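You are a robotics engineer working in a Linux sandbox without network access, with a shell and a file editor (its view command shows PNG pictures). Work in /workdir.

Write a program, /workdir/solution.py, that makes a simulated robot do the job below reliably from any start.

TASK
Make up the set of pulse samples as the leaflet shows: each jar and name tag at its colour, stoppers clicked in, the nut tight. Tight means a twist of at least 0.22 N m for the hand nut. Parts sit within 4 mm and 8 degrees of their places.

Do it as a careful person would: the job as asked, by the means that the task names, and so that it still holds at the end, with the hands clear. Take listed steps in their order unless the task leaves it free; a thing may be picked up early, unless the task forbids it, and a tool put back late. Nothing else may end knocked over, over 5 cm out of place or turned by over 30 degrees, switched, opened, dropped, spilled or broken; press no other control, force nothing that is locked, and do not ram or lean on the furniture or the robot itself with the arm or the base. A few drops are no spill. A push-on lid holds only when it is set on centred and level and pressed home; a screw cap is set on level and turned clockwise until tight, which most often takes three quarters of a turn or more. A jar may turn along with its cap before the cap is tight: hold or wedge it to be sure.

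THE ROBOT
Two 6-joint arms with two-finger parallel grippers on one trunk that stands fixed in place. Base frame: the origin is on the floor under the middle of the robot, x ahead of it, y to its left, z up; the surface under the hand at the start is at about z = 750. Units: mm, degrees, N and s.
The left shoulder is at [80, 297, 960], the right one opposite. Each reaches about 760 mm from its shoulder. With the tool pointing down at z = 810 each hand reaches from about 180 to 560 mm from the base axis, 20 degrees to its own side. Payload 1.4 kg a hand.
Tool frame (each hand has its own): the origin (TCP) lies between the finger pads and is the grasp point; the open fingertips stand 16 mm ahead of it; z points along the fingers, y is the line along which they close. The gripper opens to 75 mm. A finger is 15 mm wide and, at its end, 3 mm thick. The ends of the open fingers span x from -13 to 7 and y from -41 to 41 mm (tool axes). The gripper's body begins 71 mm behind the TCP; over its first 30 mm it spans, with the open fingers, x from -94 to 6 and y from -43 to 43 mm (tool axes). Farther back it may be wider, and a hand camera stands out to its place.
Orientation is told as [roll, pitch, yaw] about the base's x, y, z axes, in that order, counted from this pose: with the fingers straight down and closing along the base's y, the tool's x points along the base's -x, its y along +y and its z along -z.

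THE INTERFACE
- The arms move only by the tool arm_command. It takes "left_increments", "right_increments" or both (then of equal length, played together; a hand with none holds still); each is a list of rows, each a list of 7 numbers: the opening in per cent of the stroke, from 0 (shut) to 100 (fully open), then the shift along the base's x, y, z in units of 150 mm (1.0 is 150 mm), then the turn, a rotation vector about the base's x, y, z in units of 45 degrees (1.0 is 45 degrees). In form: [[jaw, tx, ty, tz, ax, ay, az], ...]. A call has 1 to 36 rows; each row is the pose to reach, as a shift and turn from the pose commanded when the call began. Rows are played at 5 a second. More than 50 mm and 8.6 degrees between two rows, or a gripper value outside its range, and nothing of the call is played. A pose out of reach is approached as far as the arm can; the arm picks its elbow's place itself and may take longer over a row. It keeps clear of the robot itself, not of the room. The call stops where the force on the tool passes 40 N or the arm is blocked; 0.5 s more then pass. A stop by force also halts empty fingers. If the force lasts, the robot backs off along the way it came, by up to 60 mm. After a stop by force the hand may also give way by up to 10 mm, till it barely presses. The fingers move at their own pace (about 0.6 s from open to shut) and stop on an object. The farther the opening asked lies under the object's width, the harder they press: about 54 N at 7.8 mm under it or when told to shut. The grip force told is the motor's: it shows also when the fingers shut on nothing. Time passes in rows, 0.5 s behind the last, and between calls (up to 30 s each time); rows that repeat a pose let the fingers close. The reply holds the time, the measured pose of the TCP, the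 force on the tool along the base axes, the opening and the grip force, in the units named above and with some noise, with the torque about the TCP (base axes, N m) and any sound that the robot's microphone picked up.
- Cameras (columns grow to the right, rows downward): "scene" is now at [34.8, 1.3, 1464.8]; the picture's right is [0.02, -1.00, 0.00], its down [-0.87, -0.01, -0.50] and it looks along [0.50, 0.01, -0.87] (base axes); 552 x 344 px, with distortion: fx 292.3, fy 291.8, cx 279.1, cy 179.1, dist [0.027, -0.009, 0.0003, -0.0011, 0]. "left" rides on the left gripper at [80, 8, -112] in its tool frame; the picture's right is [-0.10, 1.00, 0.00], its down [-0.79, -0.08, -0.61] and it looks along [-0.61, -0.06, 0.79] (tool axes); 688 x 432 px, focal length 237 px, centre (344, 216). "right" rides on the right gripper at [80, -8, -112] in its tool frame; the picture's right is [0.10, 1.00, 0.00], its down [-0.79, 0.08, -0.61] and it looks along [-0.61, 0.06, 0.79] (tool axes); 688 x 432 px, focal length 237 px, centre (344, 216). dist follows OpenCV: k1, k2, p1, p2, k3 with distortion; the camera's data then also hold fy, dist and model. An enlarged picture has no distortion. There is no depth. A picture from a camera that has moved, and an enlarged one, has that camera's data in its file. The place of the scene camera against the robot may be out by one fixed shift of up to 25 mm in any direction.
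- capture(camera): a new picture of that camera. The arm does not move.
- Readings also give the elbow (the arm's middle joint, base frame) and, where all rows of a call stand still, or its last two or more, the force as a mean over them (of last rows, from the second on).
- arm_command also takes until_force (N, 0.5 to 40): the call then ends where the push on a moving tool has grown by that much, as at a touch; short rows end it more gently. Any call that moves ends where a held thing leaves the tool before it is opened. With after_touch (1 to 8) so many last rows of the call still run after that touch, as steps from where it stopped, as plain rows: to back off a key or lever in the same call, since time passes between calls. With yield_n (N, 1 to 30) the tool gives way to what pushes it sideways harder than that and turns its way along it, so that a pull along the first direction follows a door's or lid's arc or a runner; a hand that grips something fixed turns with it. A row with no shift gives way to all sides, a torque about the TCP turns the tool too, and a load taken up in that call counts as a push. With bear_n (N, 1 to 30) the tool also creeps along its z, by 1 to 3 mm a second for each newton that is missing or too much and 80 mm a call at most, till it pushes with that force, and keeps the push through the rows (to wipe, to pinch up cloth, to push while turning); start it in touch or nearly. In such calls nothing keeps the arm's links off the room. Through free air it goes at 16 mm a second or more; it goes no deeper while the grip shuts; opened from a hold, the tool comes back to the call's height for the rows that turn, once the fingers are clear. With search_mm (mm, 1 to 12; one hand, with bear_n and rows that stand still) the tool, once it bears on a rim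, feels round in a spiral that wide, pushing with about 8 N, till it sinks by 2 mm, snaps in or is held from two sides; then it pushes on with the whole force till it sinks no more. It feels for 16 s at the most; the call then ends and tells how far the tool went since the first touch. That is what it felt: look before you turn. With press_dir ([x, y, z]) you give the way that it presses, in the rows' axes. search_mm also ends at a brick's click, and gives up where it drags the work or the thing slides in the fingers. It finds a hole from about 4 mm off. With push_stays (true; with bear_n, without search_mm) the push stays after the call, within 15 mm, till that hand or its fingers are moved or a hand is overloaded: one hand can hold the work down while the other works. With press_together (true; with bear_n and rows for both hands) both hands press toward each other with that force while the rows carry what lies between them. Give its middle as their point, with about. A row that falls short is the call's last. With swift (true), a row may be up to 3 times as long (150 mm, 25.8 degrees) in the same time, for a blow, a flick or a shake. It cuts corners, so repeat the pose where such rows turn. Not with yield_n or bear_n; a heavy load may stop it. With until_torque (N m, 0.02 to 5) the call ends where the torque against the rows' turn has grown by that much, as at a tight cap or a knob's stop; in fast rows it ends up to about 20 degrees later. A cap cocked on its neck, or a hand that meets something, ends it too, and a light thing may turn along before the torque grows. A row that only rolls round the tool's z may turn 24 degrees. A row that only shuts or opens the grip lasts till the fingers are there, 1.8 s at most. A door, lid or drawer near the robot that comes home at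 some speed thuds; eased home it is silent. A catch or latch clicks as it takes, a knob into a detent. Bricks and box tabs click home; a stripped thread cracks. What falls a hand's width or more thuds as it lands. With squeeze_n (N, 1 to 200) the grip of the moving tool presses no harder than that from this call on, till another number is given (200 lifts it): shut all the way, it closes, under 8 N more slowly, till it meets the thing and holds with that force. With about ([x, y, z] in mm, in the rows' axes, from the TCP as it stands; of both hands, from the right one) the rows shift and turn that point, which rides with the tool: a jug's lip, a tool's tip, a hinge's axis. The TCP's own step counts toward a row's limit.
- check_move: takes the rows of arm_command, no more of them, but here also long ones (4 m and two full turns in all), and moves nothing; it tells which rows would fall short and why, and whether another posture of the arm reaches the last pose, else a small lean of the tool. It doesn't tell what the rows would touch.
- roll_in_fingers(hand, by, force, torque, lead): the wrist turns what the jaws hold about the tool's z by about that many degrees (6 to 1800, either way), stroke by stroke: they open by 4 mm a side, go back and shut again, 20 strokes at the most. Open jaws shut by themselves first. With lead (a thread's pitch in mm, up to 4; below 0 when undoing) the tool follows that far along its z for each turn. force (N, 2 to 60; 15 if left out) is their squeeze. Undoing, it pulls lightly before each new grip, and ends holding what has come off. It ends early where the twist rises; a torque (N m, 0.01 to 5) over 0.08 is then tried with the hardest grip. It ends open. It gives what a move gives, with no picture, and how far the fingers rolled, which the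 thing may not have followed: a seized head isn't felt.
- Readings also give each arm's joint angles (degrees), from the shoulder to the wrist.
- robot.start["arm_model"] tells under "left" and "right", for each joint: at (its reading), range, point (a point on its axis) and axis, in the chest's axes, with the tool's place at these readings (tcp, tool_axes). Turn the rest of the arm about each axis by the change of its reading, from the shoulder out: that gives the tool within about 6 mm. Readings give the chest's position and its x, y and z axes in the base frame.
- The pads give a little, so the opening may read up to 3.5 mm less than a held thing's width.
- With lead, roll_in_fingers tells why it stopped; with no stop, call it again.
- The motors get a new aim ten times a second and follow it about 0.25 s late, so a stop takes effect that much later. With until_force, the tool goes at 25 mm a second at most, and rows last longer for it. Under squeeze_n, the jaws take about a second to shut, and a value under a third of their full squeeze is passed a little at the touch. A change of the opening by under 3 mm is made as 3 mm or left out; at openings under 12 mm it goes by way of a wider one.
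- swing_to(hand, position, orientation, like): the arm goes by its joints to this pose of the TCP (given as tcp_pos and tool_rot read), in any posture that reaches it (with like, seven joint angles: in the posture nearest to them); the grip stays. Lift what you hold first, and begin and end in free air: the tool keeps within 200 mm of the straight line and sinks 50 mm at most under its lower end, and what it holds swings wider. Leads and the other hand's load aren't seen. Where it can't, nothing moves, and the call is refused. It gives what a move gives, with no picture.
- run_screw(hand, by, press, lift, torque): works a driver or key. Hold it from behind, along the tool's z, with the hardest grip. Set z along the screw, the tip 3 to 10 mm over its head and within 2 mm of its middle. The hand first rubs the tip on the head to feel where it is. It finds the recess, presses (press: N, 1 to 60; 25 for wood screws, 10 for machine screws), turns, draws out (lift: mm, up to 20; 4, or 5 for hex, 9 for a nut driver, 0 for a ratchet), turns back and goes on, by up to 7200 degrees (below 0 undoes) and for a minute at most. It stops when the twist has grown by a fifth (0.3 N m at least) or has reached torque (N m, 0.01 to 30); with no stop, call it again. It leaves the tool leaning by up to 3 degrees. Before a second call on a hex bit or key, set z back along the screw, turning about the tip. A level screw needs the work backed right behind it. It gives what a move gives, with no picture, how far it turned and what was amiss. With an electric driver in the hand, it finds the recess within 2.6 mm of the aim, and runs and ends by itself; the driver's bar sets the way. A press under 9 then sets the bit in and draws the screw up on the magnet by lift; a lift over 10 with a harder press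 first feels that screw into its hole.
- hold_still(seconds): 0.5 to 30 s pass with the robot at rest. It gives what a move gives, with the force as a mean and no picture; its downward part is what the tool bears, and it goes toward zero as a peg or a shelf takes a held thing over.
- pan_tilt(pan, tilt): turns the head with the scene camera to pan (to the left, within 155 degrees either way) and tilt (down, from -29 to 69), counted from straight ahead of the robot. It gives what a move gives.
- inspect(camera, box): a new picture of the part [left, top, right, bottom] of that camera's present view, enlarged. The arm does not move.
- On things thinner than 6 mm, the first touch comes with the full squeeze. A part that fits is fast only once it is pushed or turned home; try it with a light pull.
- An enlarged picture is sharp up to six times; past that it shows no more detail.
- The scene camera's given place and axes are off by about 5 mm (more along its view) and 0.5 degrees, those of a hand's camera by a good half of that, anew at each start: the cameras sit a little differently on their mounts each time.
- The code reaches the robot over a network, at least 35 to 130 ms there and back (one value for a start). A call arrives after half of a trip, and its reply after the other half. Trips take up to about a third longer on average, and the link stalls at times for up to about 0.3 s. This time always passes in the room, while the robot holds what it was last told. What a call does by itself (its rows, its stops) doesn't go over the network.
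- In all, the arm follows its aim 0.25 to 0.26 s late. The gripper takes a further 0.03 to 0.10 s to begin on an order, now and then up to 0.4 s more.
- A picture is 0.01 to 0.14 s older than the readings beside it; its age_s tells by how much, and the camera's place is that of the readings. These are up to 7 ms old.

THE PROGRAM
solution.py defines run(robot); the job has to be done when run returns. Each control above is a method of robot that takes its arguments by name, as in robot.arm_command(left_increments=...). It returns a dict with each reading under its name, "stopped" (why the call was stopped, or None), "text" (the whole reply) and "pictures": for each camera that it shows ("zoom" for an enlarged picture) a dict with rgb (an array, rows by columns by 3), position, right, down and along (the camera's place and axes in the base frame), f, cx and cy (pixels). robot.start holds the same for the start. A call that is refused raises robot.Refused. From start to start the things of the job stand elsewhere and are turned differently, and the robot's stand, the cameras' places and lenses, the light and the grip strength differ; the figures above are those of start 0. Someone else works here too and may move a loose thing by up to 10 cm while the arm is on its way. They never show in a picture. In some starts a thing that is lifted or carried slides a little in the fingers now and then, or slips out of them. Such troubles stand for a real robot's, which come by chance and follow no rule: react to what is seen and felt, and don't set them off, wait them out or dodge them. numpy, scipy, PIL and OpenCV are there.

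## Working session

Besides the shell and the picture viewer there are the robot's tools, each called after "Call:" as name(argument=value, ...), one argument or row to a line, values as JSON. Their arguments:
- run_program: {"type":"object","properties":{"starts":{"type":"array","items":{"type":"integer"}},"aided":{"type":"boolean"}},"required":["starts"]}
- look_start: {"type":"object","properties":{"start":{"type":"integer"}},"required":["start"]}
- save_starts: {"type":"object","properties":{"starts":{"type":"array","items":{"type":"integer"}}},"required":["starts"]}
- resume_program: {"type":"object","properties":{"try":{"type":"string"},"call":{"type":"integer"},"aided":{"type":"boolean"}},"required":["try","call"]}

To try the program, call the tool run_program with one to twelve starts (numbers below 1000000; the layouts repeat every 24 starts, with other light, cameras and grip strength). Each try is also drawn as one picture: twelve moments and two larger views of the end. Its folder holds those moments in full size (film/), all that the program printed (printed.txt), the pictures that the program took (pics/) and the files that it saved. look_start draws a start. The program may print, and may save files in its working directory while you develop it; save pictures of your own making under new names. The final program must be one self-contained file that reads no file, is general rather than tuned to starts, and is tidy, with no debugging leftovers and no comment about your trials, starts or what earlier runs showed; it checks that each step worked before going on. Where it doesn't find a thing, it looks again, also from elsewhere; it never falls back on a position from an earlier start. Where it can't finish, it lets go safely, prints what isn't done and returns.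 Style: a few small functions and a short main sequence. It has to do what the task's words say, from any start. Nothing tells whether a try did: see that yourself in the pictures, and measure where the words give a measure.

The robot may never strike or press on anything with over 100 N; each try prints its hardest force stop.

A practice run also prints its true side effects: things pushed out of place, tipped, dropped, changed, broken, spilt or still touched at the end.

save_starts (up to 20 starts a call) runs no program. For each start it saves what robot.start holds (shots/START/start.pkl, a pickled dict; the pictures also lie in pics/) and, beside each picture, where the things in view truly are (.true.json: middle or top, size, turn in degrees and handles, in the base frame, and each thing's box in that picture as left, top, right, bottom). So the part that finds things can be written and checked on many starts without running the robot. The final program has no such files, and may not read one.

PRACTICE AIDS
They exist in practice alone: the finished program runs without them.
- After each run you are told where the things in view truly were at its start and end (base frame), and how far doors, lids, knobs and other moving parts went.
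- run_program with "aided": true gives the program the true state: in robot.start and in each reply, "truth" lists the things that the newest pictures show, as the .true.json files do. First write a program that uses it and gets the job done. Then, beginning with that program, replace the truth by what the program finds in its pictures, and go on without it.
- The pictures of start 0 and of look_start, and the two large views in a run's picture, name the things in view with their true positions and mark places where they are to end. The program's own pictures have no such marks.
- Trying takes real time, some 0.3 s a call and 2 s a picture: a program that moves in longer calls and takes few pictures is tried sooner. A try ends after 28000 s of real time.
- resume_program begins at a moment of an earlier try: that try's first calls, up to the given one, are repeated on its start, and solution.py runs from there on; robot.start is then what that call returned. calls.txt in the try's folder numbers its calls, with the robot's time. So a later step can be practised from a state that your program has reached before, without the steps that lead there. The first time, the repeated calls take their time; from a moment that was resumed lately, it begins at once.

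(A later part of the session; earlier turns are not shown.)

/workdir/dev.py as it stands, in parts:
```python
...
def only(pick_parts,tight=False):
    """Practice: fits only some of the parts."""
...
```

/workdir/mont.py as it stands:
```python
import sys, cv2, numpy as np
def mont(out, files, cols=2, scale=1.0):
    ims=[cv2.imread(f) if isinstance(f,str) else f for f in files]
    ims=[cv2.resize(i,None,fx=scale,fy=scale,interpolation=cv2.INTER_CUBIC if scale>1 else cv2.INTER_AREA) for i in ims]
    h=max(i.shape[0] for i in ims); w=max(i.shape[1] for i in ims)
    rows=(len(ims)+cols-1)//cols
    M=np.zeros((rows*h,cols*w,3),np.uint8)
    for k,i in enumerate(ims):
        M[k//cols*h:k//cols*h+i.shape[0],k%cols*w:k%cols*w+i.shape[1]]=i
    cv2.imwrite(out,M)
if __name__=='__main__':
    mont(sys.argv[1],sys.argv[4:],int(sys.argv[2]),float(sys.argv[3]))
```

```bash
cd /workdir && cat src/i_main.py src/h_nut.py src/d_scene.py; cat dev.py; cat tmp/sol_full.py
```

```text
# ---------------------------------------------------------------- the job

def prepare(bench):
    """Finds the tray and the parts, and calibrates both arms."""
    bench.survey()
    tray = bench.tray
    for arm in bench.arms:
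        calibrate(arm, tray)
    bench.survey()
    if np.linalg.norm(gap(tray, bench.tray)[:3]) > 4:
        raise Trouble("the tray has been moved")


def line_up(bench, parts):
    """The parts still to be fitted, the nearest round ones first; the stoppers, all alike, are dealt out likewise."""
    def remoteness(where):
        return np.inf if where is None else min(np.linalg.norm(where[:2, 3] - arm.points[0, :2]) for arm in bench.arms)

    todo = [part for part in parts if not part.done]
    if parts is bench.stoppers:
        for part, where in zip(todo[::-1], sorted((part.pose for part in todo), key=remoteness)):
            part.pose = where
    return sorted(todo, key=lambda part: remoteness(part.pose) if part.round else 0)


def fit_next(bench, parts):
    """Fits the first of these parts that a hand can get at, by way of rests where need be."""
    if bench.lost():
        bench.look_around()
    for part in line_up(bench, parts):
        for _ in range(5):
            thing = part.fallen or part
            way = thing.pose is not None and plan(bench, thing)
            if not way:
                break
            carry(bench, thing, *way)
            if part.done:
                return
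    raise Trouble("not found or not in reach: " + ", ".join(part.name for part in parts if not part.done))


def persist(bench, step, *arguments):
    """Does a step; after a failure it looks over the bench anew and tries again."""
    for attempt in range(6):
        try:
            if attempt:
                bench.survey()
            return step(bench, *arguments)
        except bench.setbacks as trouble:
            print("Setback:", trouble)
            DEBUG("SETBACK", trouble)
    raise Trouble("too many setbacks")


def assemble(bench):
    """The leaflet's steps, in their order."""
    for parts in (bench.jars, bench.stoppers, bench.tags, [bench.bar], [bench.nut]):
        while not all(part.done for part in parts):
            persist(bench, fit_next, parts)
    twist = persist(bench, tighten)
    print(f"The set is made up; the wrist read {twist:.2f} N m against the nut.")


def run(robot):
    bench = Bench(robot)
    try:
        persist(bench, prepare)
        assemble(bench)
    except Trouble:
        print("Not done:", ", ".join([part.name for part in bench.parts if not part.done] + ["tightening the nut"]))
    for arm in bench.arms:
        with suppress(*bench.setbacks):
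            arm.park()
# ---------------------------------------------------------------- tightening

def sweep(arm, grip, where):
    """The headings, in clockwise order, from which an arm can hold the nut on its post."""
    headings = arm.heading(where[:3, 3]) + np.radians(range(90, -91, -10))
    return [heading for heading in headings if strain(arm, at(*where[:3, 3], heading) @ grip) < 9]


def wind(arm, grip, where, heading, step, **options):
    """Takes the tool round the upright axis of a pose to a heading, by step degrees a row."""
    first, path, joints = yaw_of(arm.tool() @ inverse(grip)), [], arm.joints
    for turn in np.linspace(first, heading, int(abs(heading - first) / (step * DEG)) + 2)[1:]:
        joints = arm.solve(at(*where[:3, 3], turn) @ grip, joints)[0]
        path.append(joints)
    return arm.follow(path, **options)


def wring(arm, grip, where, first):
    """Turns on in small steps from a heading; returns the wrist's twist once that is well over the one asked for."""
    for heading in first - np.radians(range(6, 60, 3)):
        twist = wind(arm, grip, where, heading, 1, free=False)[arm.name + "_wrist_torque"][2]
        DEBUG('   wring', round((first - heading) / DEG), twist)
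        if twist > 2.3 * TIGHT:
            return twist
    return None


def run_down(bench, arm, grip, first, last):
    """Turns the nut stroke by stroke; returns the twist at which it is tight on the bar."""
    nut, resisted, twist = bench.nut, False, None
    where = take_hold(bench, arm, nut, grip, at(*nut.pose[:3, 3], first))
    for _ in range(int(3600 * DEG / (first - last)) + 4):
        if resisted:
            twist, resisted = wring(arm, grip, where, first), False
        else:
            resisted = wind(arm, grip, raised(where, -1), last, 8, free=False, until_torque=1.5 * TIGHT)["stopped"]
        where = raised(where, PITCH * (yaw_of(arm.tool() @ inverse(grip)) - first) / (360 * DEG))
        DEBUG('   stroke', round(yaw_of(arm.tool() @ inverse(grip)) / DEG), [0], gap(where, arm.tool() @ inverse(grip))[:3])
        arm.open_to(nut.width + 2 * nut.play)
        wind(arm, grip, raised(where, 1), first, 8)
        view = close_up(bench, arm, apply(where, (0, 0, nut.height / 2)), nut.zoom, nut)
        seen, share = nut.locate(view, where, (0.5, 0.5, 3, 1, 1, 0.01), around(where, zs=span(4, 1)))
        if share > 0.5:
            where = raised(where, 0.6 * gap(where, seen)[2])
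        nut.home = at(z=where[2, 3] - TRAY_TOP)
        DEBUG('   height', where[2, 3] - TRAY_TOP - BAR_TOP)
        if twist and where[2, 3] > TRAY_TOP + BAR_TOP + 3:
            raise Trouble("the nut jams over the bar")
        if twist:
            return twist
        shut(arm, nut)
    raise Trouble("the nut does not get tight")


def tighten(bench):
    """Screws the nut down with the arm that can turn it farthest."""
    grip = bench.nut.grip(15)
    sweeps = [(arm, sweep(arm, grip, bench.nut.pose)) for arm in bench.arms]
    arm, headings = max(sweeps, key=lambda entry: len(entry[1]))
    if len(headings) < 4:
        raise Trouble("no hand can turn the nut")
    try:
        return run_down(bench, arm, grip, headings[0], headings[-1])
    finally:
        let_go(arm, bench.nut)


# ---------------------------------------------------------------- the scene camera

def table_grid(height, step):
    """Points of a level grid over the whole work area."""
    xs, ys = np.arange(190, 830, step), np.arange(-720, 760, step)
    return np.stack(np.broadcast_arrays(xs[:, None], ys[None], float(height)), -1)


def patches(view, mask, height):
    """The patches of a mask, laid onto a level plane; each is a list of points, the largest comes first."""
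    grid = table_grid(height, 2.0)
    laid = (view.sample(view.pixels(grid), mask.astype(np.float32)) > 0.5) & view.shows(grid)
    laid = cv2.morphologyEx(laid.astype(np.uint8), cv2.MORPH_CLOSE, np.ones((3, 3)))
    rims = sorted(cv2.findContours(laid, cv2.RETR_EXTERNAL, cv2.CHAIN_APPROX_NONE)[0], key=cv2.contourArea)
    return [grid[cv2.drawContours(0 * laid, [rim], 0, 1, -1) > 0][:, :2] for rim in rims[:-4:-1] if len(rim) > 60]


def lengthwise(patch, height):
    """The pose in the middle of a long patch, with y along it."""
    across = np.linalg.eigh(np.cov(patch.T))[1][:, 0]
    return at(*patch.mean(0), height, np.arctan2(across[1] * np.sign(across[0]), abs(across[0])))


def clearest(views, point):
    """The view that has this point nearest to its middle."""
    return min(views, key=lambda view: np.abs(2 * view.pixels(point) / view.image.shape[1::-1] - 1).max())


def hunt(views, part, free):
    """The best place for a part on the free cells of the table's grid, and its score."""
    grid = table_grid(TABLE + part.foot + 0.7 * part.height, 4.0)
    share = np.max([view.sample(view.pixels(grid), view.face(part.colour)) * view.shows(grid) for view in views], 0)
    share = cv2.GaussianBlur(share * free, (0, 0), 2.0)
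    found = [(None, 0.0)]
    for point in grid[(share > 0.2) & (share == cv2.dilate(share, np.ones((9, 9))))]:
        where, score = part.find(clearest(views, point), at(*point[:2], TABLE + part.foot), 28)
        cell = np.clip(np.round((where[:2, 3] - grid[0, 0, :2]) / 4).astype(int), 0, np.array(free.shape) - 1)
        found.append((where, score * free[tuple(cell)]))
    return max(found, key=lambda entry: entry[1])


def table_top(view):
    """Which cells of the table's grid lie on the mat."""
    grid = table_grid(TABLE, 4.0)
    mat = np.linalg.norm(tint(view.image) - tint(shade("mat")), axis=-1) < 0.06
    hull = cv2.convexHull(((patches(view, mat, TABLE)[0] - grid[0, 0, :2])[:, ::-1] / 4).astype(np.int32))
    return cv2.erode(cv2.fillConvexPoly(np.zeros(grid.shape[:2], np.uint8), hull, 1), np.ones((5, 5))) > 0


def leaflet(view, tray):
    """The leaflet as an obstacle: a wall over the front edge of the white patch behind the tray."""
    paper = (view.face("white") > 0.3) & (view.image.mean(-1) > shade("mat").mean() + 0.15)
    for patch in patches(view, paper, TABLE):
        if len(patch) > 2000 and abs(patch[:, 1].mean() - tray[1, 3]) < 350 and patch[:, 0].mean() > tray[0, 3]:
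            hull = cv2.convexHull(patch.astype(np.float32))[:, 0]
            edges = np.stack([hull, np.roll(hull, 1, 0)], 1)
            front = max(edges, key=lambda e: abs(e[0, 1] - e[1, 1]) * (e[:, 0].mean() < patch[:, 0].mean()))
            wall = lengthwise(np.linspace(*front, 3), TABLE)
            places = apply(inverse(wall), np.c_[patch, 0 * patch[:, 0]])
            sides = np.percentile(places[places[:, 0] < 25, 1], [0, 100])
            return [solid(wall @ at(100, sides.mean()), 100, np.ptp(sides) / 2, 0, 330)]
    return []


class Head:
    """The scene camera, with the error of its given pose as far as the tray reveals it."""

    def __init__(self, robot):
        self.robot = robot
        self.shift, self.twist, self.balance = np.eye(4), np.eye(4), 0.0
        self.camera = camera_pose(robot.start["pictures"]["scene"])

    def look(self, point=None, zoom=1.0):
        if point is None:
            picture = self.robot.capture(camera="scene")["pictures"]["scene"]
            self.balance = balance_of(picture)
        else:
            picture = enlarge(self.robot, "scene", apply(inverse(self.camera), point), zoom)
        self.camera = self.shift @ camera_pose(picture) @ self.twist
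        return View(picture, self.camera, self.balance)

    def find_tray(self, last):
        """The tray's pose, from the long wood-coloured patch and then from its rings and slots."""
        view = self.look()
        wood = patches(view, tint(view.image) @ np.float32([1, 0, -1]) > 0.45, TRAY_TOP)
        guesses = [lengthwise(patch, TRAY_TOP) @ at(16, -8) for patch in wood]
        for guess in guesses if last is None else [last, *guesses]:
            view = self.look(guess[:3, 3], 2.6)
            if last is None:
                guess, spread = swivel(view, TRAY, guess, 3), (30, 30, 20, 0.4, 0.4, 5)
            else:
                guess, spread = shuffle(view, TRAY, guess), (10, 10, 0.1, 0.01, 0.01, 3)
            seen, share, _ = fit(view, TRAY, guess, spread, (6, 4, 3, 2, 2))
            if share > (0.45 if last is None else 0.25):
                return seen
        return None

    def align(self, seen):
        """Takes the tray as level and at its true height, which corrects the camera; returns its pose."""
        tray = at(*seen[:2, 3], TRAY_TOP, yaw_of(seen))
        given = inverse(self.shift) @ self.camera @ inverse(self.twist)
        self.camera = tray @ inverse(seen) @ self.camera
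        self.shift = pose(self.camera[:3, 3] - given[:3, 3])
        self.twist = inverse(self.shift @ given) @ self.camera
        return tray


"""Dev harness: logs replies and draws every fit."""
import os,sys,pickle,time,cv2,numpy as np
import core
from core import *
from mont import mont
np.set_printoptions(precision=2,suppress=True,linewidth=200)
_f=[None]
def DEBUG(*a):
    if _f[0] is None: _f[0]=open('log.txt','w')
    print(*a,file=_f[0],flush=True)
core.DEBUG=DEBUG
LOG=[]; SHOTS=[]; FITS=[]; N=[0]
class Spy:
    def __init__(s,r): s.r=r; s.start=r.start; s.Refused=r.Refused; s.truth=None
    def __getattr__(s,n):
        f=getattr(s.r,n)
        def g(**k):
            N[0]+=1
            rep=f(**k)
            LOG.append((N[0],n,k,{a:b for a,b in rep.items() if a not in('pictures','truth')}))
            if rep.get('truth'): s.truth=rep['truth']
            t=rep.get('text','')
            snd=[l for l in t.splitlines() if 'sound' in l.lower() or 'heard' in l.lower()]
            if rep.get('stopped') or snd: DEBUG(f'   [{N[0]}] {n} stopped={rep.get("stopped")} {snd}')
            return rep
        return g
def overlay(v,p,w,held,text,size=300):
    mm={'Jar':44,'Stopper':28,'Nut':28,'Tag':34,'Bar':110,'Post':22}.get(type(p).__name__,30)
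    im=v.lens['rgb'][...,::-1]
    c=v.pixels(apply(w,(0,0,p.height/2))); s=v.scale(w[:3,3]); k=size/(2*mm*s)
    M=np.array([[k,0,size/2-k*c[0]],[0,k,size/2-k*c[1]]]); o=cv2.warpAffine(im,M,(size,size),flags=cv2.INTER_CUBIC)
    o=np.clip(o*(220/max(np.percentile(o,99),60)),0,255).astype(np.uint8)
    px,n,seen=drawn(v,p.outline(apply(inverse(w),v.eye),True,held),w)
    for q,ok in zip(px*k+M[:,2],seen):
        if ok and np.abs(q).max()<2000: cv2.circle(o,tuple(int(round(x*8)) for x in q),5,(255,0,255),-1,cv2.LINE_AA,3)
    cv2.putText(o,text,(2,12),0,0.42,(0,255,255),1,cv2.LINE_AA); return o
_locate=Part.locate
def locate(self,view,g,spread,poses,held=False):
    w,s=_locate(self,view,g,spread,poses,held)
    d=inverse(g)@w
    DEBUG(f'   [{N[0]}] {"held" if held else "see"} {self.name}: {s:.2f} d{d[:3,3]} r{rotvec(d)/DEG}')
    SHOTS.append(overlay(view,self,w,held,f'{N[0]} {s:.2f} {d[:3,3].round(1)}'))
    lens={a:b for a,b in view.lens.items() if a!='rgb'}
    FITS.append(dict(n=N[0],cls=type(self).__name__,colour=self.colour,lens=lens,png=cv2.imencode('.png',view.lens['rgb'])[1],camera=view.camera,tool=view.tool,opening=view.opening,
                     balance=(view.image-log_colour(view.lens)).mean((0,1)),guess=g,where=w,held=held,score=s,spread=spread))
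    return w,s
Part.locate=locate
def finish(bench=None):
    for i in range(0,len(SHOTS),24): mont(f'fits{i//24}.png',SHOTS[i:i+24],6,1)
    pickle.dump((LOG,FITS),open('log.pkl','wb'))
def guarded(job):
    def run(robot):
        robot=Spy(robot); t=time.time()
        try: job(robot)
        finally: finish(); print(f'real {time.time()-t:.0f}s calls {N[0]}')
    return run

def checkpoint(b, **extra):
    """Pickles the bench at the present call."""
    r=b.robot; holders=[b,b.head,*b.arms]
    for h in holders: h.robot=None
    start=dict(r.start); start.pop('truth',None)
    start['pictures']={k:{**v,'rgb':np.broadcast_to(np.uint8(0),v['rgb'].shape[:2])[...,None][:,:,:0]} for k,v in start['pictures'].items()}
    os.makedirs('ck',exist_ok=True); pickle.dump((b,start,extra),open(f'ck/{N[0]}.pkl','wb'))
    for h in holders: h.robot=r
def restore(robot, path):
    b,start,extra=pickle.load(open(path,'rb'))
    N[0]=int(os.path.basename(path).split('.')[0]); robot.start=start
    for h in [b,b.head,*b.arms]: h.robot=robot
    return b,extra

_persist=core.persist
def persist(bench,step,*a):
    r=_persist(bench,step,*a); checkpoint(bench); DEBUG(f'CHECKPOINT {N[0]} t={LOG[-1][3].get("time")}'); return r
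core.persist=persist
def last_look(robot,bench=None):
    robot.inspect(camera='scene',box=[170,110,382,242])
@guarded
def full(robot):
    core.run(robot); last_look(robot)
def resumed(path):
    @guarded
    def run(robot):
        b,_=restore(robot,path)
        try: core.assemble(b)
        except Trouble as e: print('gave up',e)
        for a in b.arms: a.park()
        last_look(robot)
    return run

def topple(b,part,turn=55,yaw=0,height=22):
    """Practice: drops a part tilted, so that it ends on its side."""
    arm,grip,start,_=plan(b,part)
    pick(b,arm,part,grip,start)
    t=arm.tool(); spot=free_spot(b,min(start[0,3],470),start[1,3])
    if distances(b.solids(part),start[None,:3,3]*[1,1,0]).min()>60: spot=start
    h=arm.heading(spot[:3,3])+yaw*DEG
    tilt=np.arccos(-t[2,2])
    up=pointing(spot[:3,3]+(0,0,part.waist+height),h,tilt)
    travel(b,arm,up)
    arm.move(pointing(spot[:3,3]+(0,0,part.waist+height),h,tilt+turn*DEG*(1 if tilt<18*DEG else -1)),pace=15)
    arm.part,arm.held=None,np.eye(4); arm.open_to(75); arm.move(raised(arm.tool(),90),pace=15); arm.jaw=0
    part.pose=None
def lay(names,upto=1):
    @guarded
    def run(robot):
        b=Bench(robot); core.persist(b,prepare)
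        for k,n in enumerate(names):
            p=[p for p in b.parts if p.name.startswith(n)][0]
            try: topple(b,p,yaw=(0,30,-30)[k%3])
            except Trouble as e: DEBUG('topple',e)
            b.survey()
        checkpoint(b); DEBUG('LAID',N[0])
        try:
            for parts in (b.jars,b.stoppers,b.tags)[:upto]:
                todo=[p for p in parts if any(p.name.startswith(n) for n in names)] if upto==1 else parts
                while not all(p.done for p in todo): core.persist(b,fit_next,todo)
        except Trouble as e: print('gave up',e)
        for a in b.arms: a.park()
        last_look(robot)
    return run

def only(pick_parts,tight=False):
    """Practice: fits only some of the parts."""
    @guarded
    def run(robot):
        b=Bench(robot); core.persist(b,prepare)
        try:
            for parts in pick_parts(b):
                while not all(p.done for p in parts): core.persist(b,fit_next,parts)
            if tight: core.persist(b,tighten)
        except Trouble as e: print('gave up',e)
        for a in b.arms: a.park()
    return run
import sys; sys.path.insert(0,'/workdir')
from dev import full as run
```

```bash
cd /workdir && cat src/b_z_parts.py; cat tmp/resurvey.py tmp/plantest.py; ls runs | tail -30
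```

```text
# ---------------------------------------------------------------- the parts

class Part:
    """A part of the set. Its class tells its shape, how it is held and how it is fitted."""

    round, zoom, aim_zoom, weight = True, 2.8, 2.0, 0.0
    leeway, slack, fussy, stand_off, steady, creep, plain = 1.8, 2, 2, (0, 0, 0), True, 0.5, 0.55
    roughly = (0,)  # turns (degrees) to try when looking for it

    def __init__(self, name, colour, home):
        self.name, self.colour, self.home = name, colour, home
        self.pose, self.fallen, self.done = None, None, False

    def outline(self, eye, close, held):
        return turned_outline(self.profile, eye, close)

    def solids(self, where):
        return [solid(where, 0, 0, radius, top) for radius, top in self.tiers]

    def grip(self, tilt, heading=0.0, lean=0.0, along=0.0):
        """The tool's pose in the part's frame, with the pads on the part and the fingertips over its ledge."""
        turn = pose(turn=(0, -lean * DEG, 0)) @ pointing((0, 0, 0), heading * DEG, tilt * DEG) @ at(z=-PAD)
        tips = apply(turn, [(x, side * (self.width / 2 + self.play), 16) for x in (-7, 6) for side in (1, -1)])
        return at(0, along, max(self.waist, self.ledge + 1.7 - tips[:, 2].min())) @ turn

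    def grips(self, side):
        """The ways to hold it, each after its cost."""
        return [(abs(tilt - 15) ** 1.5 / 12, self.grip(tilt))
                for tilt in (15, 10, 20, 5, 25, 0, 30, 35, 40, -15, 44, 48, 52, 55)]

    def underside(self):
        """Points round its foot."""
        _, _, _, half_x, half_y, radius, _ = self.solids(np.eye(4))[0]
        return np.array([(x, y, 0) for x in (-half_x - radius, 0, half_x + radius)
                         for y in np.linspace(-1, 1, int(half_y) // 10 + 3) * (half_y + radius)])

    def stand(self, where):
        """What it is kept on, as obstacles."""
        return []

    def find(self, view, guess, reach):
        """Its pose, standing within reach of a guess, and a score for how clear it is; by its colour from afar."""
        poses = around(guess, span(reach, 2), span(reach, 2), turns=[(0, 0, turn * DEG) for turn in self.roughly])
        face, pixel = view.face(self.colour), view.scale(guess[:3, 3])
        where, _ = best_of(view, self.outline(apply(inverse(guess), view.eye), False, False), poses, face)
        outline = self.outline(apply(inverse(where), view.eye), False, False)
        spread = (5, 5, 0.03, 0.02, 0.02, 0.01 if self.round else 5)
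        where, _, _ = fit(view, outline, where, spread, (2 + 1.5 * pixel, 2 + 0.6 * pixel, 2), face)
        return where, best_of(view, outline, where[None], face)[1]

    def locate(self, view, guess, spread, poses, held=False):
        """Its pose in a close view, fitted from the likeliest of these poses, and the share of its edges that show."""
        score = scores(view, self.outline(apply(inverse(guess), view.eye), True, held), poses)
        pixel, found = view.scale(guess[:3, 3]), []
        corners = poses @ np.transpose([(0, self.width / 2, 0, 1), (0, -self.width / 2, self.height, 1)])
        places = view.pixels(corners.transpose(0, 2, 1)[..., :3])
        while len(found) < 10 and score.max() > -1:
            start = poses[score.argmax()]
            score[np.linalg.norm(places - places[score.argmax()], axis=2).max(1) < 1.3 * pixel] = -1
            outline = self.outline(apply(inverse(start), view.eye), True, held)
            where, share, _ = fit(view, outline, guess, spread, (2 + 1.2 * pixel, 2 + 0.6 * pixel, 3, 2.5), start=start)
            drift = gap(np.eye(4), inverse(guess) @ where) / np.repeat([1, DEG], 3) / spread
            found.append((share + 0.5 * scores(view, outline, where[None])[0] - 0.004 * drift @ drift, where, share))
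        return max(found, key=lambda entry: entry[0])[1:]

    def spot(self, view, guess, reach):
        """Its pose and score in a close view, where it stands upright within reach of a guess."""
        turns = [(0, 0, turn * DEG / 2) for turn in self.roughly]
        poses = around(guess, span(reach, 2), span(reach, 2), span(4, 2), turns)
        return self.locate(view, guess, (8, 8, 1, 0.1, 0.1, 0.01 if self.round else 8), poses)


class Jar(Part):
    tiers, width, height, foot = ((22.5, 50), (18, 62)), 45, 62, 0
    rank, clear, room = 3, 0.28, 14
    waist, ledge, play, entry, weight, leeway = 35, 0, 7, 12, 0.8, 5

    def outline(self, eye, close, held):
        toward = np.arctan2(eye[1], eye[0]) / DEG
        rims = [arc((0, 0, height), 22.5, 36, toward - 72, toward + 72) for height in (29.5, 45.2)]
        rims[0][:, 2], rims[1][:, 2] = (0, 0, -1), (0, 0, 1)
        mouth = [arc((0, 0, 62), 18.25, 48), arc((0, 0, 62), 14.5, 40)] if close else []
        return np.concatenate([*rims, *mouth, flanks(22.5, 30.5, 44.4, eye), flanks(22.5, 31, 44, eye)])


class FallenJar(Part):
    """A jar on its side. Its own frame is level, in the middle of the band, with y toward the mouth."""

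    round, roughly = False, (-8, 0, 8)
    width, height, foot = 45, 22.5, 22.5
    clear, room = 0.35, 14
    waist, ledge, play, entry, weight, leeway = -2, -21, 7, 0, 0.8, 3
    lie = pose((0, -37.4, 0), (-90 * DEG, 0, 0))  # the jar's pose in this frame

    def __init__(self, jar):
        super().__init__("fallen " + jar.name, jar.colour, jar.home)
        self.jar = jar

    def outline(self, eye, close, held):
        edges = self.jar.outline(apply(inverse(self.lie), eye), False, held) @ self.lie[:3, :3].T
        return edges + [self.lie[:3, 3], (0, 0, 0), (0, 0, 0)]

    def solids(self, where):
        return [solid(where, 22.5, 38, 0, 22.5)]

    def underside(self):
        return np.concatenate([super().underside() + (0, 0, 22.5), super().underside() - (0, 0, 22.5)])

    def grips(self, side):
        return [(abs(lean) / 8 + abs(tilt) / 15, self.grip(tilt, heading, lean)) for lean in (0, 20, -20, 30, -30)
                for tilt in (0, 15, 30, -30, -35, -40) for heading in ((90,) if tilt < 0 else (90, -90))]

    def filling(self, view, where):
        """How surely the picture shows beans, and not the mat, where they would be at this pose."""
        spots = view.pixels(apply(where, [(x, y, z) for x in (-9, 0, 9) for y in (-30, -25) for z in (-12, 0, 12)]))
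        mat = np.median(view.sample(view.pixels(apply(where, arc((0, 0, -self.foot), 70, 36)[:, 0]))[None])[0], 0)
        return np.tanh(contrast(view.sample(spots[None]) - mat) / 0.25).mean()

    def find(self, view, guess, reach):
        found = [Part.find(self, view, guess @ at(yaw=yaw * DEG), reach) for yaw in range(0, 180, 20)]
        where, score = max(found, key=lambda entry: entry[1])
        return max(where, where @ at(yaw=np.pi), key=lambda way: self.filling(view, way)), score


class Stopper(Part):
    profile = ((13.2, 0.5), (13.9, 1.6), (13.9, 9), (18.25, 9), (18.25, 12.5), (10.9, 12.8), (10.9, 26.8), (8.1, 29.6))
    tiers, width, height, foot = ((18.5, 13), (10.8, 30)), 21.6, 30, 0
    rank, clear, room, plain = 2, 0.55, 10, 0.33
    waist, ledge, play, entry, slack = 22, 13.5, 7, 9, 3.5


class Nut(Part):
    profile = ((9, 0), (9, 5.6), (17.65, 5.6), (17.65, 14.6), (16.85, 15.7))
    tiers, width, height, foot = ((17.5, 16),), 35, 16, 0
    rank, clear, room = 4, 0.35, 10
    waist, ledge, play, entry, slack, fussy = 10.5, 1.5, 7, 10, 4, 10

    def outline(self, eye, close, held):
        edges = turned_outline(self.profile, eye, close)
        if not close:
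            return edges
        return np.concatenate([edges[edges[:, 0, 2] != 14.6], arc((0, 0, 15.7), 4.2, 36, outward=-1)])


class Tag(Part):
    round, roughly = False, (-8, 0, 8)
    width, height, foot = 44, 36, 4
    rank, clear, room = 1, 0.5, 1
    waist, ledge, play, entry, leeway, steady, creep = 27, 14, 5, 12, 3, False, 1.3

    def outline(self, eye, close, held):
        edges = block_outline((-2.5, -21.4, 0.7 if held else 14), (2.5, 21.4, 35.3), eye, 1, close and not held)
        return edges if held else edges[edges[:, 0, 2] > 14.1]

    def solids(self, where):
        return [solid(where, 2.5, 22, 0, 36)]

    def stand(self, where):
        return [solid(where, 20, 33, 0, 13)]


class Bar(Part):
    round, roughly, zoom, aim_zoom = False, (-1, 0, 1), 1.2, 1.1
    width, height, foot = 40, 10, 14
    rank, clear, room = 0, 0.4, 0
    waist, ledge, play, entry, weight, leeway, fussy, stand_off = 3.5, -13.4, 5, 28, 1.0, 1, 1, (55, 0, 6)

    def outline(self, eye, close, held):
        holes = [arc((0, y, 10), 13.4, 24, outward=-1) for y in POCKET_Y.values()]
        return np.concatenate([block_outline((-20, -212, 0), (20, 212, 10), eye, 7, close), *holes,
                               arc((0, 0, 10), 4.9, 16, outward=-1)])

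    def solids(self, where):
        return [solid(where, 20, 212, 0, 10)]

    def grips(self, side):
        return sorted([(tilt ** 2 / 250 + lean / 8 + max(lean - 14, 0) * 1.5 + along / 15,
                        self.grip(tilt, -90 * side, lean, along * side))
                       for tilt in (10, 20, 30) for lean in (0, 8, 11, 14, 17, 20, 23)
                       for along in (0, 25, 50, 133, 149)], key=lambda entry: entry[0])

    def stand(self, where):
        return [solid(where @ at(y=y), 30, 7, 0, 6) for y in (-82, 82)]


"""resurvey.py run: replays the first survey on a run's saved pictures."""
import sys,glob,json,pickle,cv2,numpy as np
sys.path.insert(0,'/workdir')
import core
from core import *
np.set_printoptions(precision=1,suppress=True,linewidth=200)
def pic(f):
    j=json.load(open(f[:-4]+'.json')); j['rgb']=cv2.imread(f)[...,::-1].copy(); return j
class Replay:
    Refused=KeyError
    def __init__(s,run,first=3):
        d=f'/workdir/runs/{run}/pics/'
        s.start=pickle.load(open(f"/workdir/shots/{int(run.split('start')[1])%24}/start.pkl",'rb'))
        s.start['pictures']['scene']=pic(d+'000_scene.png')
        s.files=[f for f in sorted(glob.glob(d+'*.png')) if int(f.split('/')[-1][:3])>=first]
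    def capture(s,camera): return {'pictures':{'scene':pic(s.files.pop(0))}}
    def inspect(s,camera,box): return {'pictures':{'zoom':pic(s.files.pop(0))}}
def surveyed(run):
    b=Bench(Replay(run))
    for a in b.arms: a.parked=True
    b.survey(); return b
if __name__=='__main__':
    b=surveyed(sys.argv[1])
from data import *
import time
for n in map(int,sys.argv[1:]):
    b=state(n); t0=time.time(); out=[]
    L,R=b.arms
    far=lambda a,w: np.hypot(*(w[:2,3]-a.points[0,:2]))
    ps=sorted([p.pose for p in b.stoppers],key=lambda w:far(R,w))
    for p,w in zip(b.stoppers[::-1],ps): p.pose=w
    for p in sorted(b.jars,key=lambda p:far(L,p.pose))+b.stoppers[::-1]+b.tags+[b.bar,b.nut]:
        s=p.name[0] if not isinstance(p,Stopper) else 's'
        for k in range(3):
            try: arm,grip,st,goal=plan(b,p)
            except TypeError: s+='!FAIL'; p.pose=b.tray@p.home; break
            pts=gripper_points(p.width+2*p.play); sol=b.solids(p)
            cl=[]
            for w in (st,goal):
                d=distances(sol,apply(w@grip,pts)).min(0); d=np.sort(d)
                cl.append(d[int(w is goal and p is b.nut)])
            tilt=np.degrees(np.arccos(-grip[2,2]))
            s+=f' {arm.name[0].upper()}{tilt:.0f}'+(f'({cl[0]:.0f},{cl[1]:.0f})' if min(cl)<4 else '')
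            el=[min(arm.solve(w@grip)[0][2],arm.solve(raised(w@grip,30))[0][2])/DEG for w in (st,goal)]
            if min(el)<42: s+=f'[e{el[0]:.0f},{el[1]:.0f}]'
            if p is b.bar: s+=f' lean{np.degrees(np.arcsin(abs(grip[2,1]))):.0f} y{(grip@at(z=PAD))[1,3]:.0f} tab{apply(st@grip,pts)[:,2].min()-TABLE:.1f}'
            p.pose=goal
            if np.linalg.norm(gap(goal,b.tray@p.home)[:3])<1: break
        out.append(s)
    print(n,'|'.join(out),f'{time.time()-t0:.0f}s',flush=True)
031_start41
032_start126
032_start132
032_start137
032_start147
033_start145
033_start149
033_start153
033_start156
033_start159
033_start162
034_start168
034_start170
034_start172
034_start175
034_start176
034_start178
034_start179
034_start181
035_start200
035_start206
035_start208
035_start211
035_start212
035_start213
035_start214
035_start215
036_start206
037_start206
038_start206
```

```bash
cd /workdir && ls runs/035_start206 | head; sed -n 178,200p runs/035_start206/calls.txt | cut -c1-400; cat tmp/calls.py | head -30; ls runs/035_start206/film
```

```text
calls.txt
film
film.png
pics
printed.txt
solution.py
178 351.6 s arm_command
179 354.0 s arm_command
180 359.8 s arm_command
181 361.8 s arm_command
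182 363.1 s arm_command
183 365.1 s arm_command
184 365.2 s inspect
185 375.4 s arm_command
186 375.4 s inspect
187 377.4 s arm_command
188 378.8 s arm_command
189 380.6 s arm_command
190 383.2 s arm_command
191 387.6 s arm_command
192 387.6 s inspect
193 389.2 s arm_command
194 390.8 s arm_command
195 398.6 s arm_command
196 400.4 s arm_command
197 400.4 s inspect
198 405.1 s arm_command
199 409.5 s arm_command
200 413.9 s arm_command
import sys,pickle,numpy as np
np.set_printoptions(precision=1,suppress=True,linewidth=200)
LOG,F=pickle.load(open(f'/workdir/runs/{sys.argv[1]}/log.pkl','rb'))
a,b=map(int,sys.argv[2:4]); side=sys.argv[4] if len(sys.argv)>4 else 'left'
for n,name,k,r in LOG:
    if a<=n<=b:
        rows=k.get(side+'_increments')
        print(n,name,len(rows) if rows else '', {x:y for x,y in k.items() if 'incr' not in x and x not in('like',)}, 't',r.get('time'),r.get(side+'_tcp_pos'),r.get(side+'_tool_rot'),'F',r.get(side+'_force'),'w',r.get(side+'_width'),'g',r.get(side+'_grasp_force'),r.get('heard') or '',(r.get('stopped') or '')[:60])
        if rows and r.get('stopped'): print(np.array(rows)[:10]*[1,150,150,150,45,45,45])
00_0s.png
01_84s.png
02_134s.png
03_280s.png
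04_559s.png
05_861s.png
06_1065s.png
07_1341s.png
08_1642s.png
09_1978s.png
10_2022s.png
11_2262s.png
```

```bash
cd /workdir && cat > solution.py <<'E'
import sys; sys.path.insert(0,'/workdir')
from dev import only
run=only(lambda b:[b.jars])
E
echo ok
```

```text
ok
```

Call:
run_program(
  starts=[206],
)

```text
start 206: the program ran to its end; ended at 428 s after 219 calls; force stops 0; side effects: none; picture: runs/039_start206/film.png
truly, at the start (base frame, mm): black sample jar middle [523.0, 353.0, 781.0], turned 178.0 degrees; black name tag middle [553.0, 35.0, 772.0], turned -85.0 degrees; red sample jar middle [401.0, 264.0, 781.0], turned 145.0 degrees; red name tag middle [533.0, -248.0, 772.0], turned -98.0 degrees; green sample jar middle [572.0, 283.0, 781.0], turned 166.0 degrees; green name tag middle [548.0, 101.0, 772.0], turned -85.0 degrees; yellow sample jar middle [604.0, 495.0, 781.0], turned 165.0 degrees; yellow name tag middle [543.0, 166.0, 772.0], turned -85.0 degrees; white sample jar middle [281.0, 294.0, 781.0], turned 68.0 degrees; white name tag middle [552.0, -117.0, 772.0], turned -98.0 degrees; orange sample jar middle [376.0, 336.0, 781.0], turned -178.0 degrees; orange name tag middle [543.0, -183.0, 772.0], turned -98.0 degrees; keeper bar middle [619.0, 3.0, 769.0], turned -90.0 degrees; small stopper middle [330.0, -325.0, 765.0], turned 122.0 degrees; small stopper middle [304.0, -521.0, 765.0], turned -43.0 degrees; small stopper middle [441.0, -317.0, 765.0], turned -25.0 degrees
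truly, at the end (base frame, mm): black sample jar middle [461.0, 162.0, 789.0], turned -177.0 degrees; black name tag middle [553.0, 35.0, 772.0], turned -85.0 degrees; red sample jar middle [461.0, 95.0, 789.0], turned 124.0 degrees; red name tag middle [533.0, -248.0, 772.0], turned -98.0 degrees; green sample jar middle [461.0, 30.0, 789.0], turned 90.0 degrees; green name tag middle [548.0, 101.0, 772.0], turned -85.0 degrees; yellow sample jar middle [460.0, -71.0, 789.0], turned 59.0 degrees; yellow name tag middle [543.0, 166.0, 772.0], turned -85.0 degrees; white sample jar middle [461.0, -135.0, 789.0], turned 50.0 degrees; white name tag middle [552.0, -117.0, 772.0], turned -98.0 degrees; orange sample jar middle [461.0, -202.0, 789.0], turned 86.0 degrees; orange name tag middle [543.0, -183.0, 772.0], turned -98.0 degrees; keeper bar middle [619.0, 3.0, 769.0], turned -90.0 degrees; small stopper middle [330.0, -325.0, 765.0], turned 122.0 degrees; small stopper middle [304.0, -521.0, 765.0], turned -43.0 degrees; small stopper middle [441.0, -317.0, 765.0], turned -25.0 degrees
Setback: the black jar is not where it was
real 632s calls 219
```

```bash
cd /workdir && grep -n "" runs/039_start206/log.txt | tail -50; python3 tmp/calls.py 039_start206 180 200
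```

```text
139:   [171] held black jar: 0.90 d[ 0.36 -0.05 -0.24] r[-0.31  0.05 -0.  ]
140:   tray [ 0.25  0.86 -0.69  0.14 -0.02 -0.03] 214
141:   hover error [ 1.26  1.73 -1.71] [0.52 0.12 0.18]
142:      trim 0 [2.15 1.81] 10.4 0.18
143:      trim 1 [ 0.62 -1.09] 10.3 -0.35
144:      trim 2 [ 0.38 -0.06] 10.4 0.05
145:   sunk [-1.75  1.01 -5.36] [-0.81 -0.15]
146:   lowered [-1.14  0.08  0.41]
147:   [178] see black jar: 0.90 d[-0.43  0.7   0.81] r[-0.   -0.01  0.  ]
148:   rests [-0.03  1.61  0.56]
149:CHECKPOINT 178 t=None
150:green jar left tilt 20 [575.36 282.04 750.  ] -> [466.34  29.63 757.47]
151:   [180] see green jar: 0.94 d[1.45 2.73 1.05] r[ 0.03  0.07 -0.  ]
152:   above [-3.25 -0.59 -0.39]
153:   above [-0.28 -0.42  0.11]
154:      trim 0 [-0.29  0.11] 6.4 0.00
155:      descend 2.9
156:   [185] see green jar: 0.95 d[ 0.67  0.17 -1.05] r[0.06 0.03 0.  ]
157:   at grip [ 2.3  -0.05  4.38]
158:   [189] held green jar: 0.81 d[-0.03  0.18 -0.28] r[-0.01 -0.   -0.  ]
159:   tray [ 1.4  -1.38  0.73 -0.29 -0.11 -0.08] 129
160:   hover error [ 0.73 -3.78 -0.68] [-0.23 -0.25 -0.51]
161:      trim 0 [ 1.37 -4.25] 9.3 -0.50
162:      trim 1 [-1.37 -1.21] 9.1 -0.10
163:      trim 2 [0.06 0.52] 9.3 0.09
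164:   sunk [ 0.42  0.39 -1.75] [-1.06 -0.01]
165:   rocked [ 0.8   0.78 -4.61] [-2.51  0.24]
166:   lowered [ 0.5   1.02 -0.24]
167:   [197] see green jar: 0.89 d[-1.47  2.65  0.88] r[ 0.02 -0.12 -0.  ]
168:   rests [3.8  0.52 1.35]
169:CHECKPOINT 197 t=None
170:yellow jar left tilt 30 [606.62 493.73 750.  ] -> [466.88 -70.37 757.47]
171:   [199] see yellow jar: 0.94 d[9.26 5.25 2.73] r[ 0.2  -0.02  0.  ]
172:   above [-2.6  -0.55 -5.71]
173:      trim 0 [0.45 1.25] 2.8 0.06
174:   [202] see yellow jar: 0.34 d[ 4.73 -0.44 -0.39] r[ 0.    0.01 -0.  ]
175:   at grip [ 0.02 -1.17  3.26]
176:   [207] held yellow jar: 0.82 d[ 1.64  0.02 -1.25] r[-0.16  0.04 -0.  ]
177:   tray [ 2.64 -1.76  1.08 -0.34 -0.17 -0.14] 112
178:   hover error [ 0.72 -3.2  -0.45] [-0.39 -0.4  -0.54]
179:      trim 0 [ 1.3  -3.77] 8.9 -0.53
180:      trim 1 [-1.51 -0.33] 10.1 -0.25
181:      trim 2 [-0.73  0.21] 10.3 -0.07
182:      trim 3 [ 0.85 -0.3 ] 9.9 0.15
183:   sunk [ 0.77 -0.22  0.02] [-0.76  0.22]
184:   rocked [ 0.21  2.3  -3.17] [-1.18 -1.57]
185:   lowered [-0.49  0.62  0.86]
186:   [217] see yellow jar: 0.73 d[0.43 1.79 0.69] r[-0.04 -0.06  0.  ]
187:   rests [ 4.36 -2.18  2.07]
188:CHECKPOINT 217 t=None
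180 inspect  {'camera': 'left', 'box': [222, 75, 468, 229]} t None None None F None w None g None  
181 arm_command 3 {} t 325.2 [566.7, 284.3, 834.9] [0.1, -13.2, -3.4] F [-7.3, -0.5, -0.4] w 58.9 g 0.1  
182 arm_command 3 {} t 326.4 [569.8, 284.4, 835.1] [0.1, -14.0, -3.4] F [-8.7, 0.3, -0.7] w 58.9 g 0.0  
183 arm_command 10 {} t 329.0 [571.9, 284.5, 798.1] [0.2, -14.4, -3.4] F [-0.2, -0.6, 2.4] w 58.9 g 0.1  
184 arm_command 9 {} t 331.4 [572.6, 284.5, 794.7] [0.3, -14.2, -3.4] F [-6.2, 0.5, 1.5] w 58.9 g 0.1  
185 inspect  {'camera': 'left', 'box': [221, 111, 467, 266]} t None None None F None w None g None  
186 arm_command 4 {} t 332.9 [572.5, 284.5, 794.7] [0.2, -14.2, -3.4] F [-0.2, -0.3, -1.4] w 43.8 g 60.0  
187 arm_command 4 {} t 334.3 [571.0, 284.4, 811.8] [0.2, -13.7, -3.4] F [-0.6, -0.2, -4.9] w 43.8 g 59.4  
188 arm_command 31 {} t 341.1 [462.9, 44.1, 825.7] [-3.9, -16.9, -78.6] F [0.2, 0.5, 1.1] w 43.8 g 59.8  
189 inspect  {'camera': 'left', 'box': [171, 41, 515, 257]} t None None None F None w None g None  
190 arm_command 19 {} t 345.7 [465.0, 42.5, 825.6] [-3.9, -17.9, -78.8] F [0.9, -0.5, -1.3] w 43.8 g 59.7  
191 arm_command 19 {} t 350.1 [463.8, 41.0, 825.8] [-4.2, -18.1, -78.9] F [-0.9, 0.3, -1.7] w 43.8 g 59.5  
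192 arm_command 9 {} t 352.4 [461.9, 43.2, 815.4] [-5.2, -17.1, -78.5] F [-2.7, 2.8, 1.3] w 43.8 g 60.0  
193 arm_command 26 {} t 358.2 [462.2, 43.4, 812.6] [-5.1, -16.9, -78.8] F [-1.8, 0.4, 1.5] w 43.8 g 60.0  
194 arm_command 7 {} t 360.2 [462.2, 43.1, 804.9] [-4.4, -16.6, -78.9] F [-0.9, 1.7, 3.9] w 43.8 g 59.8  
195 arm_command 4 {} t 361.6 [462.7, 43.5, 805.1] [-4.4, -16.7, -78.9] F [0.6, 0.0, -1.2] w 58.9 g 0.1  
196 arm_command 7 {} t 363.5 [461.9, 45.5, 839.5] [-4.9, -16.4, -78.6] F [-0.1, 0.2, -3.4] w 58.9 g 0.1  
197 inspect  {'camera': 'left', 'box': [221, 78, 466, 232]} t None None None F None w None g None  
198 arm_command 31 {} t 373.5 [604.8, 482.9, 837.9] [0.6, -24.4, 18.0] F [9.6, 3.2, -0.6] w 58.9 g 0.0  
199 inspect  {'camera': 'left', 'box': [220, 52, 465, 206]} t None None None F None w None g None  
200 arm_command 13 {} t 376.9 [608.5, 490.1, 825.9] [0.4, -23.4, 18.1] F [3.9, 1.1, -2.7] w 58.9 g 0.1  
```

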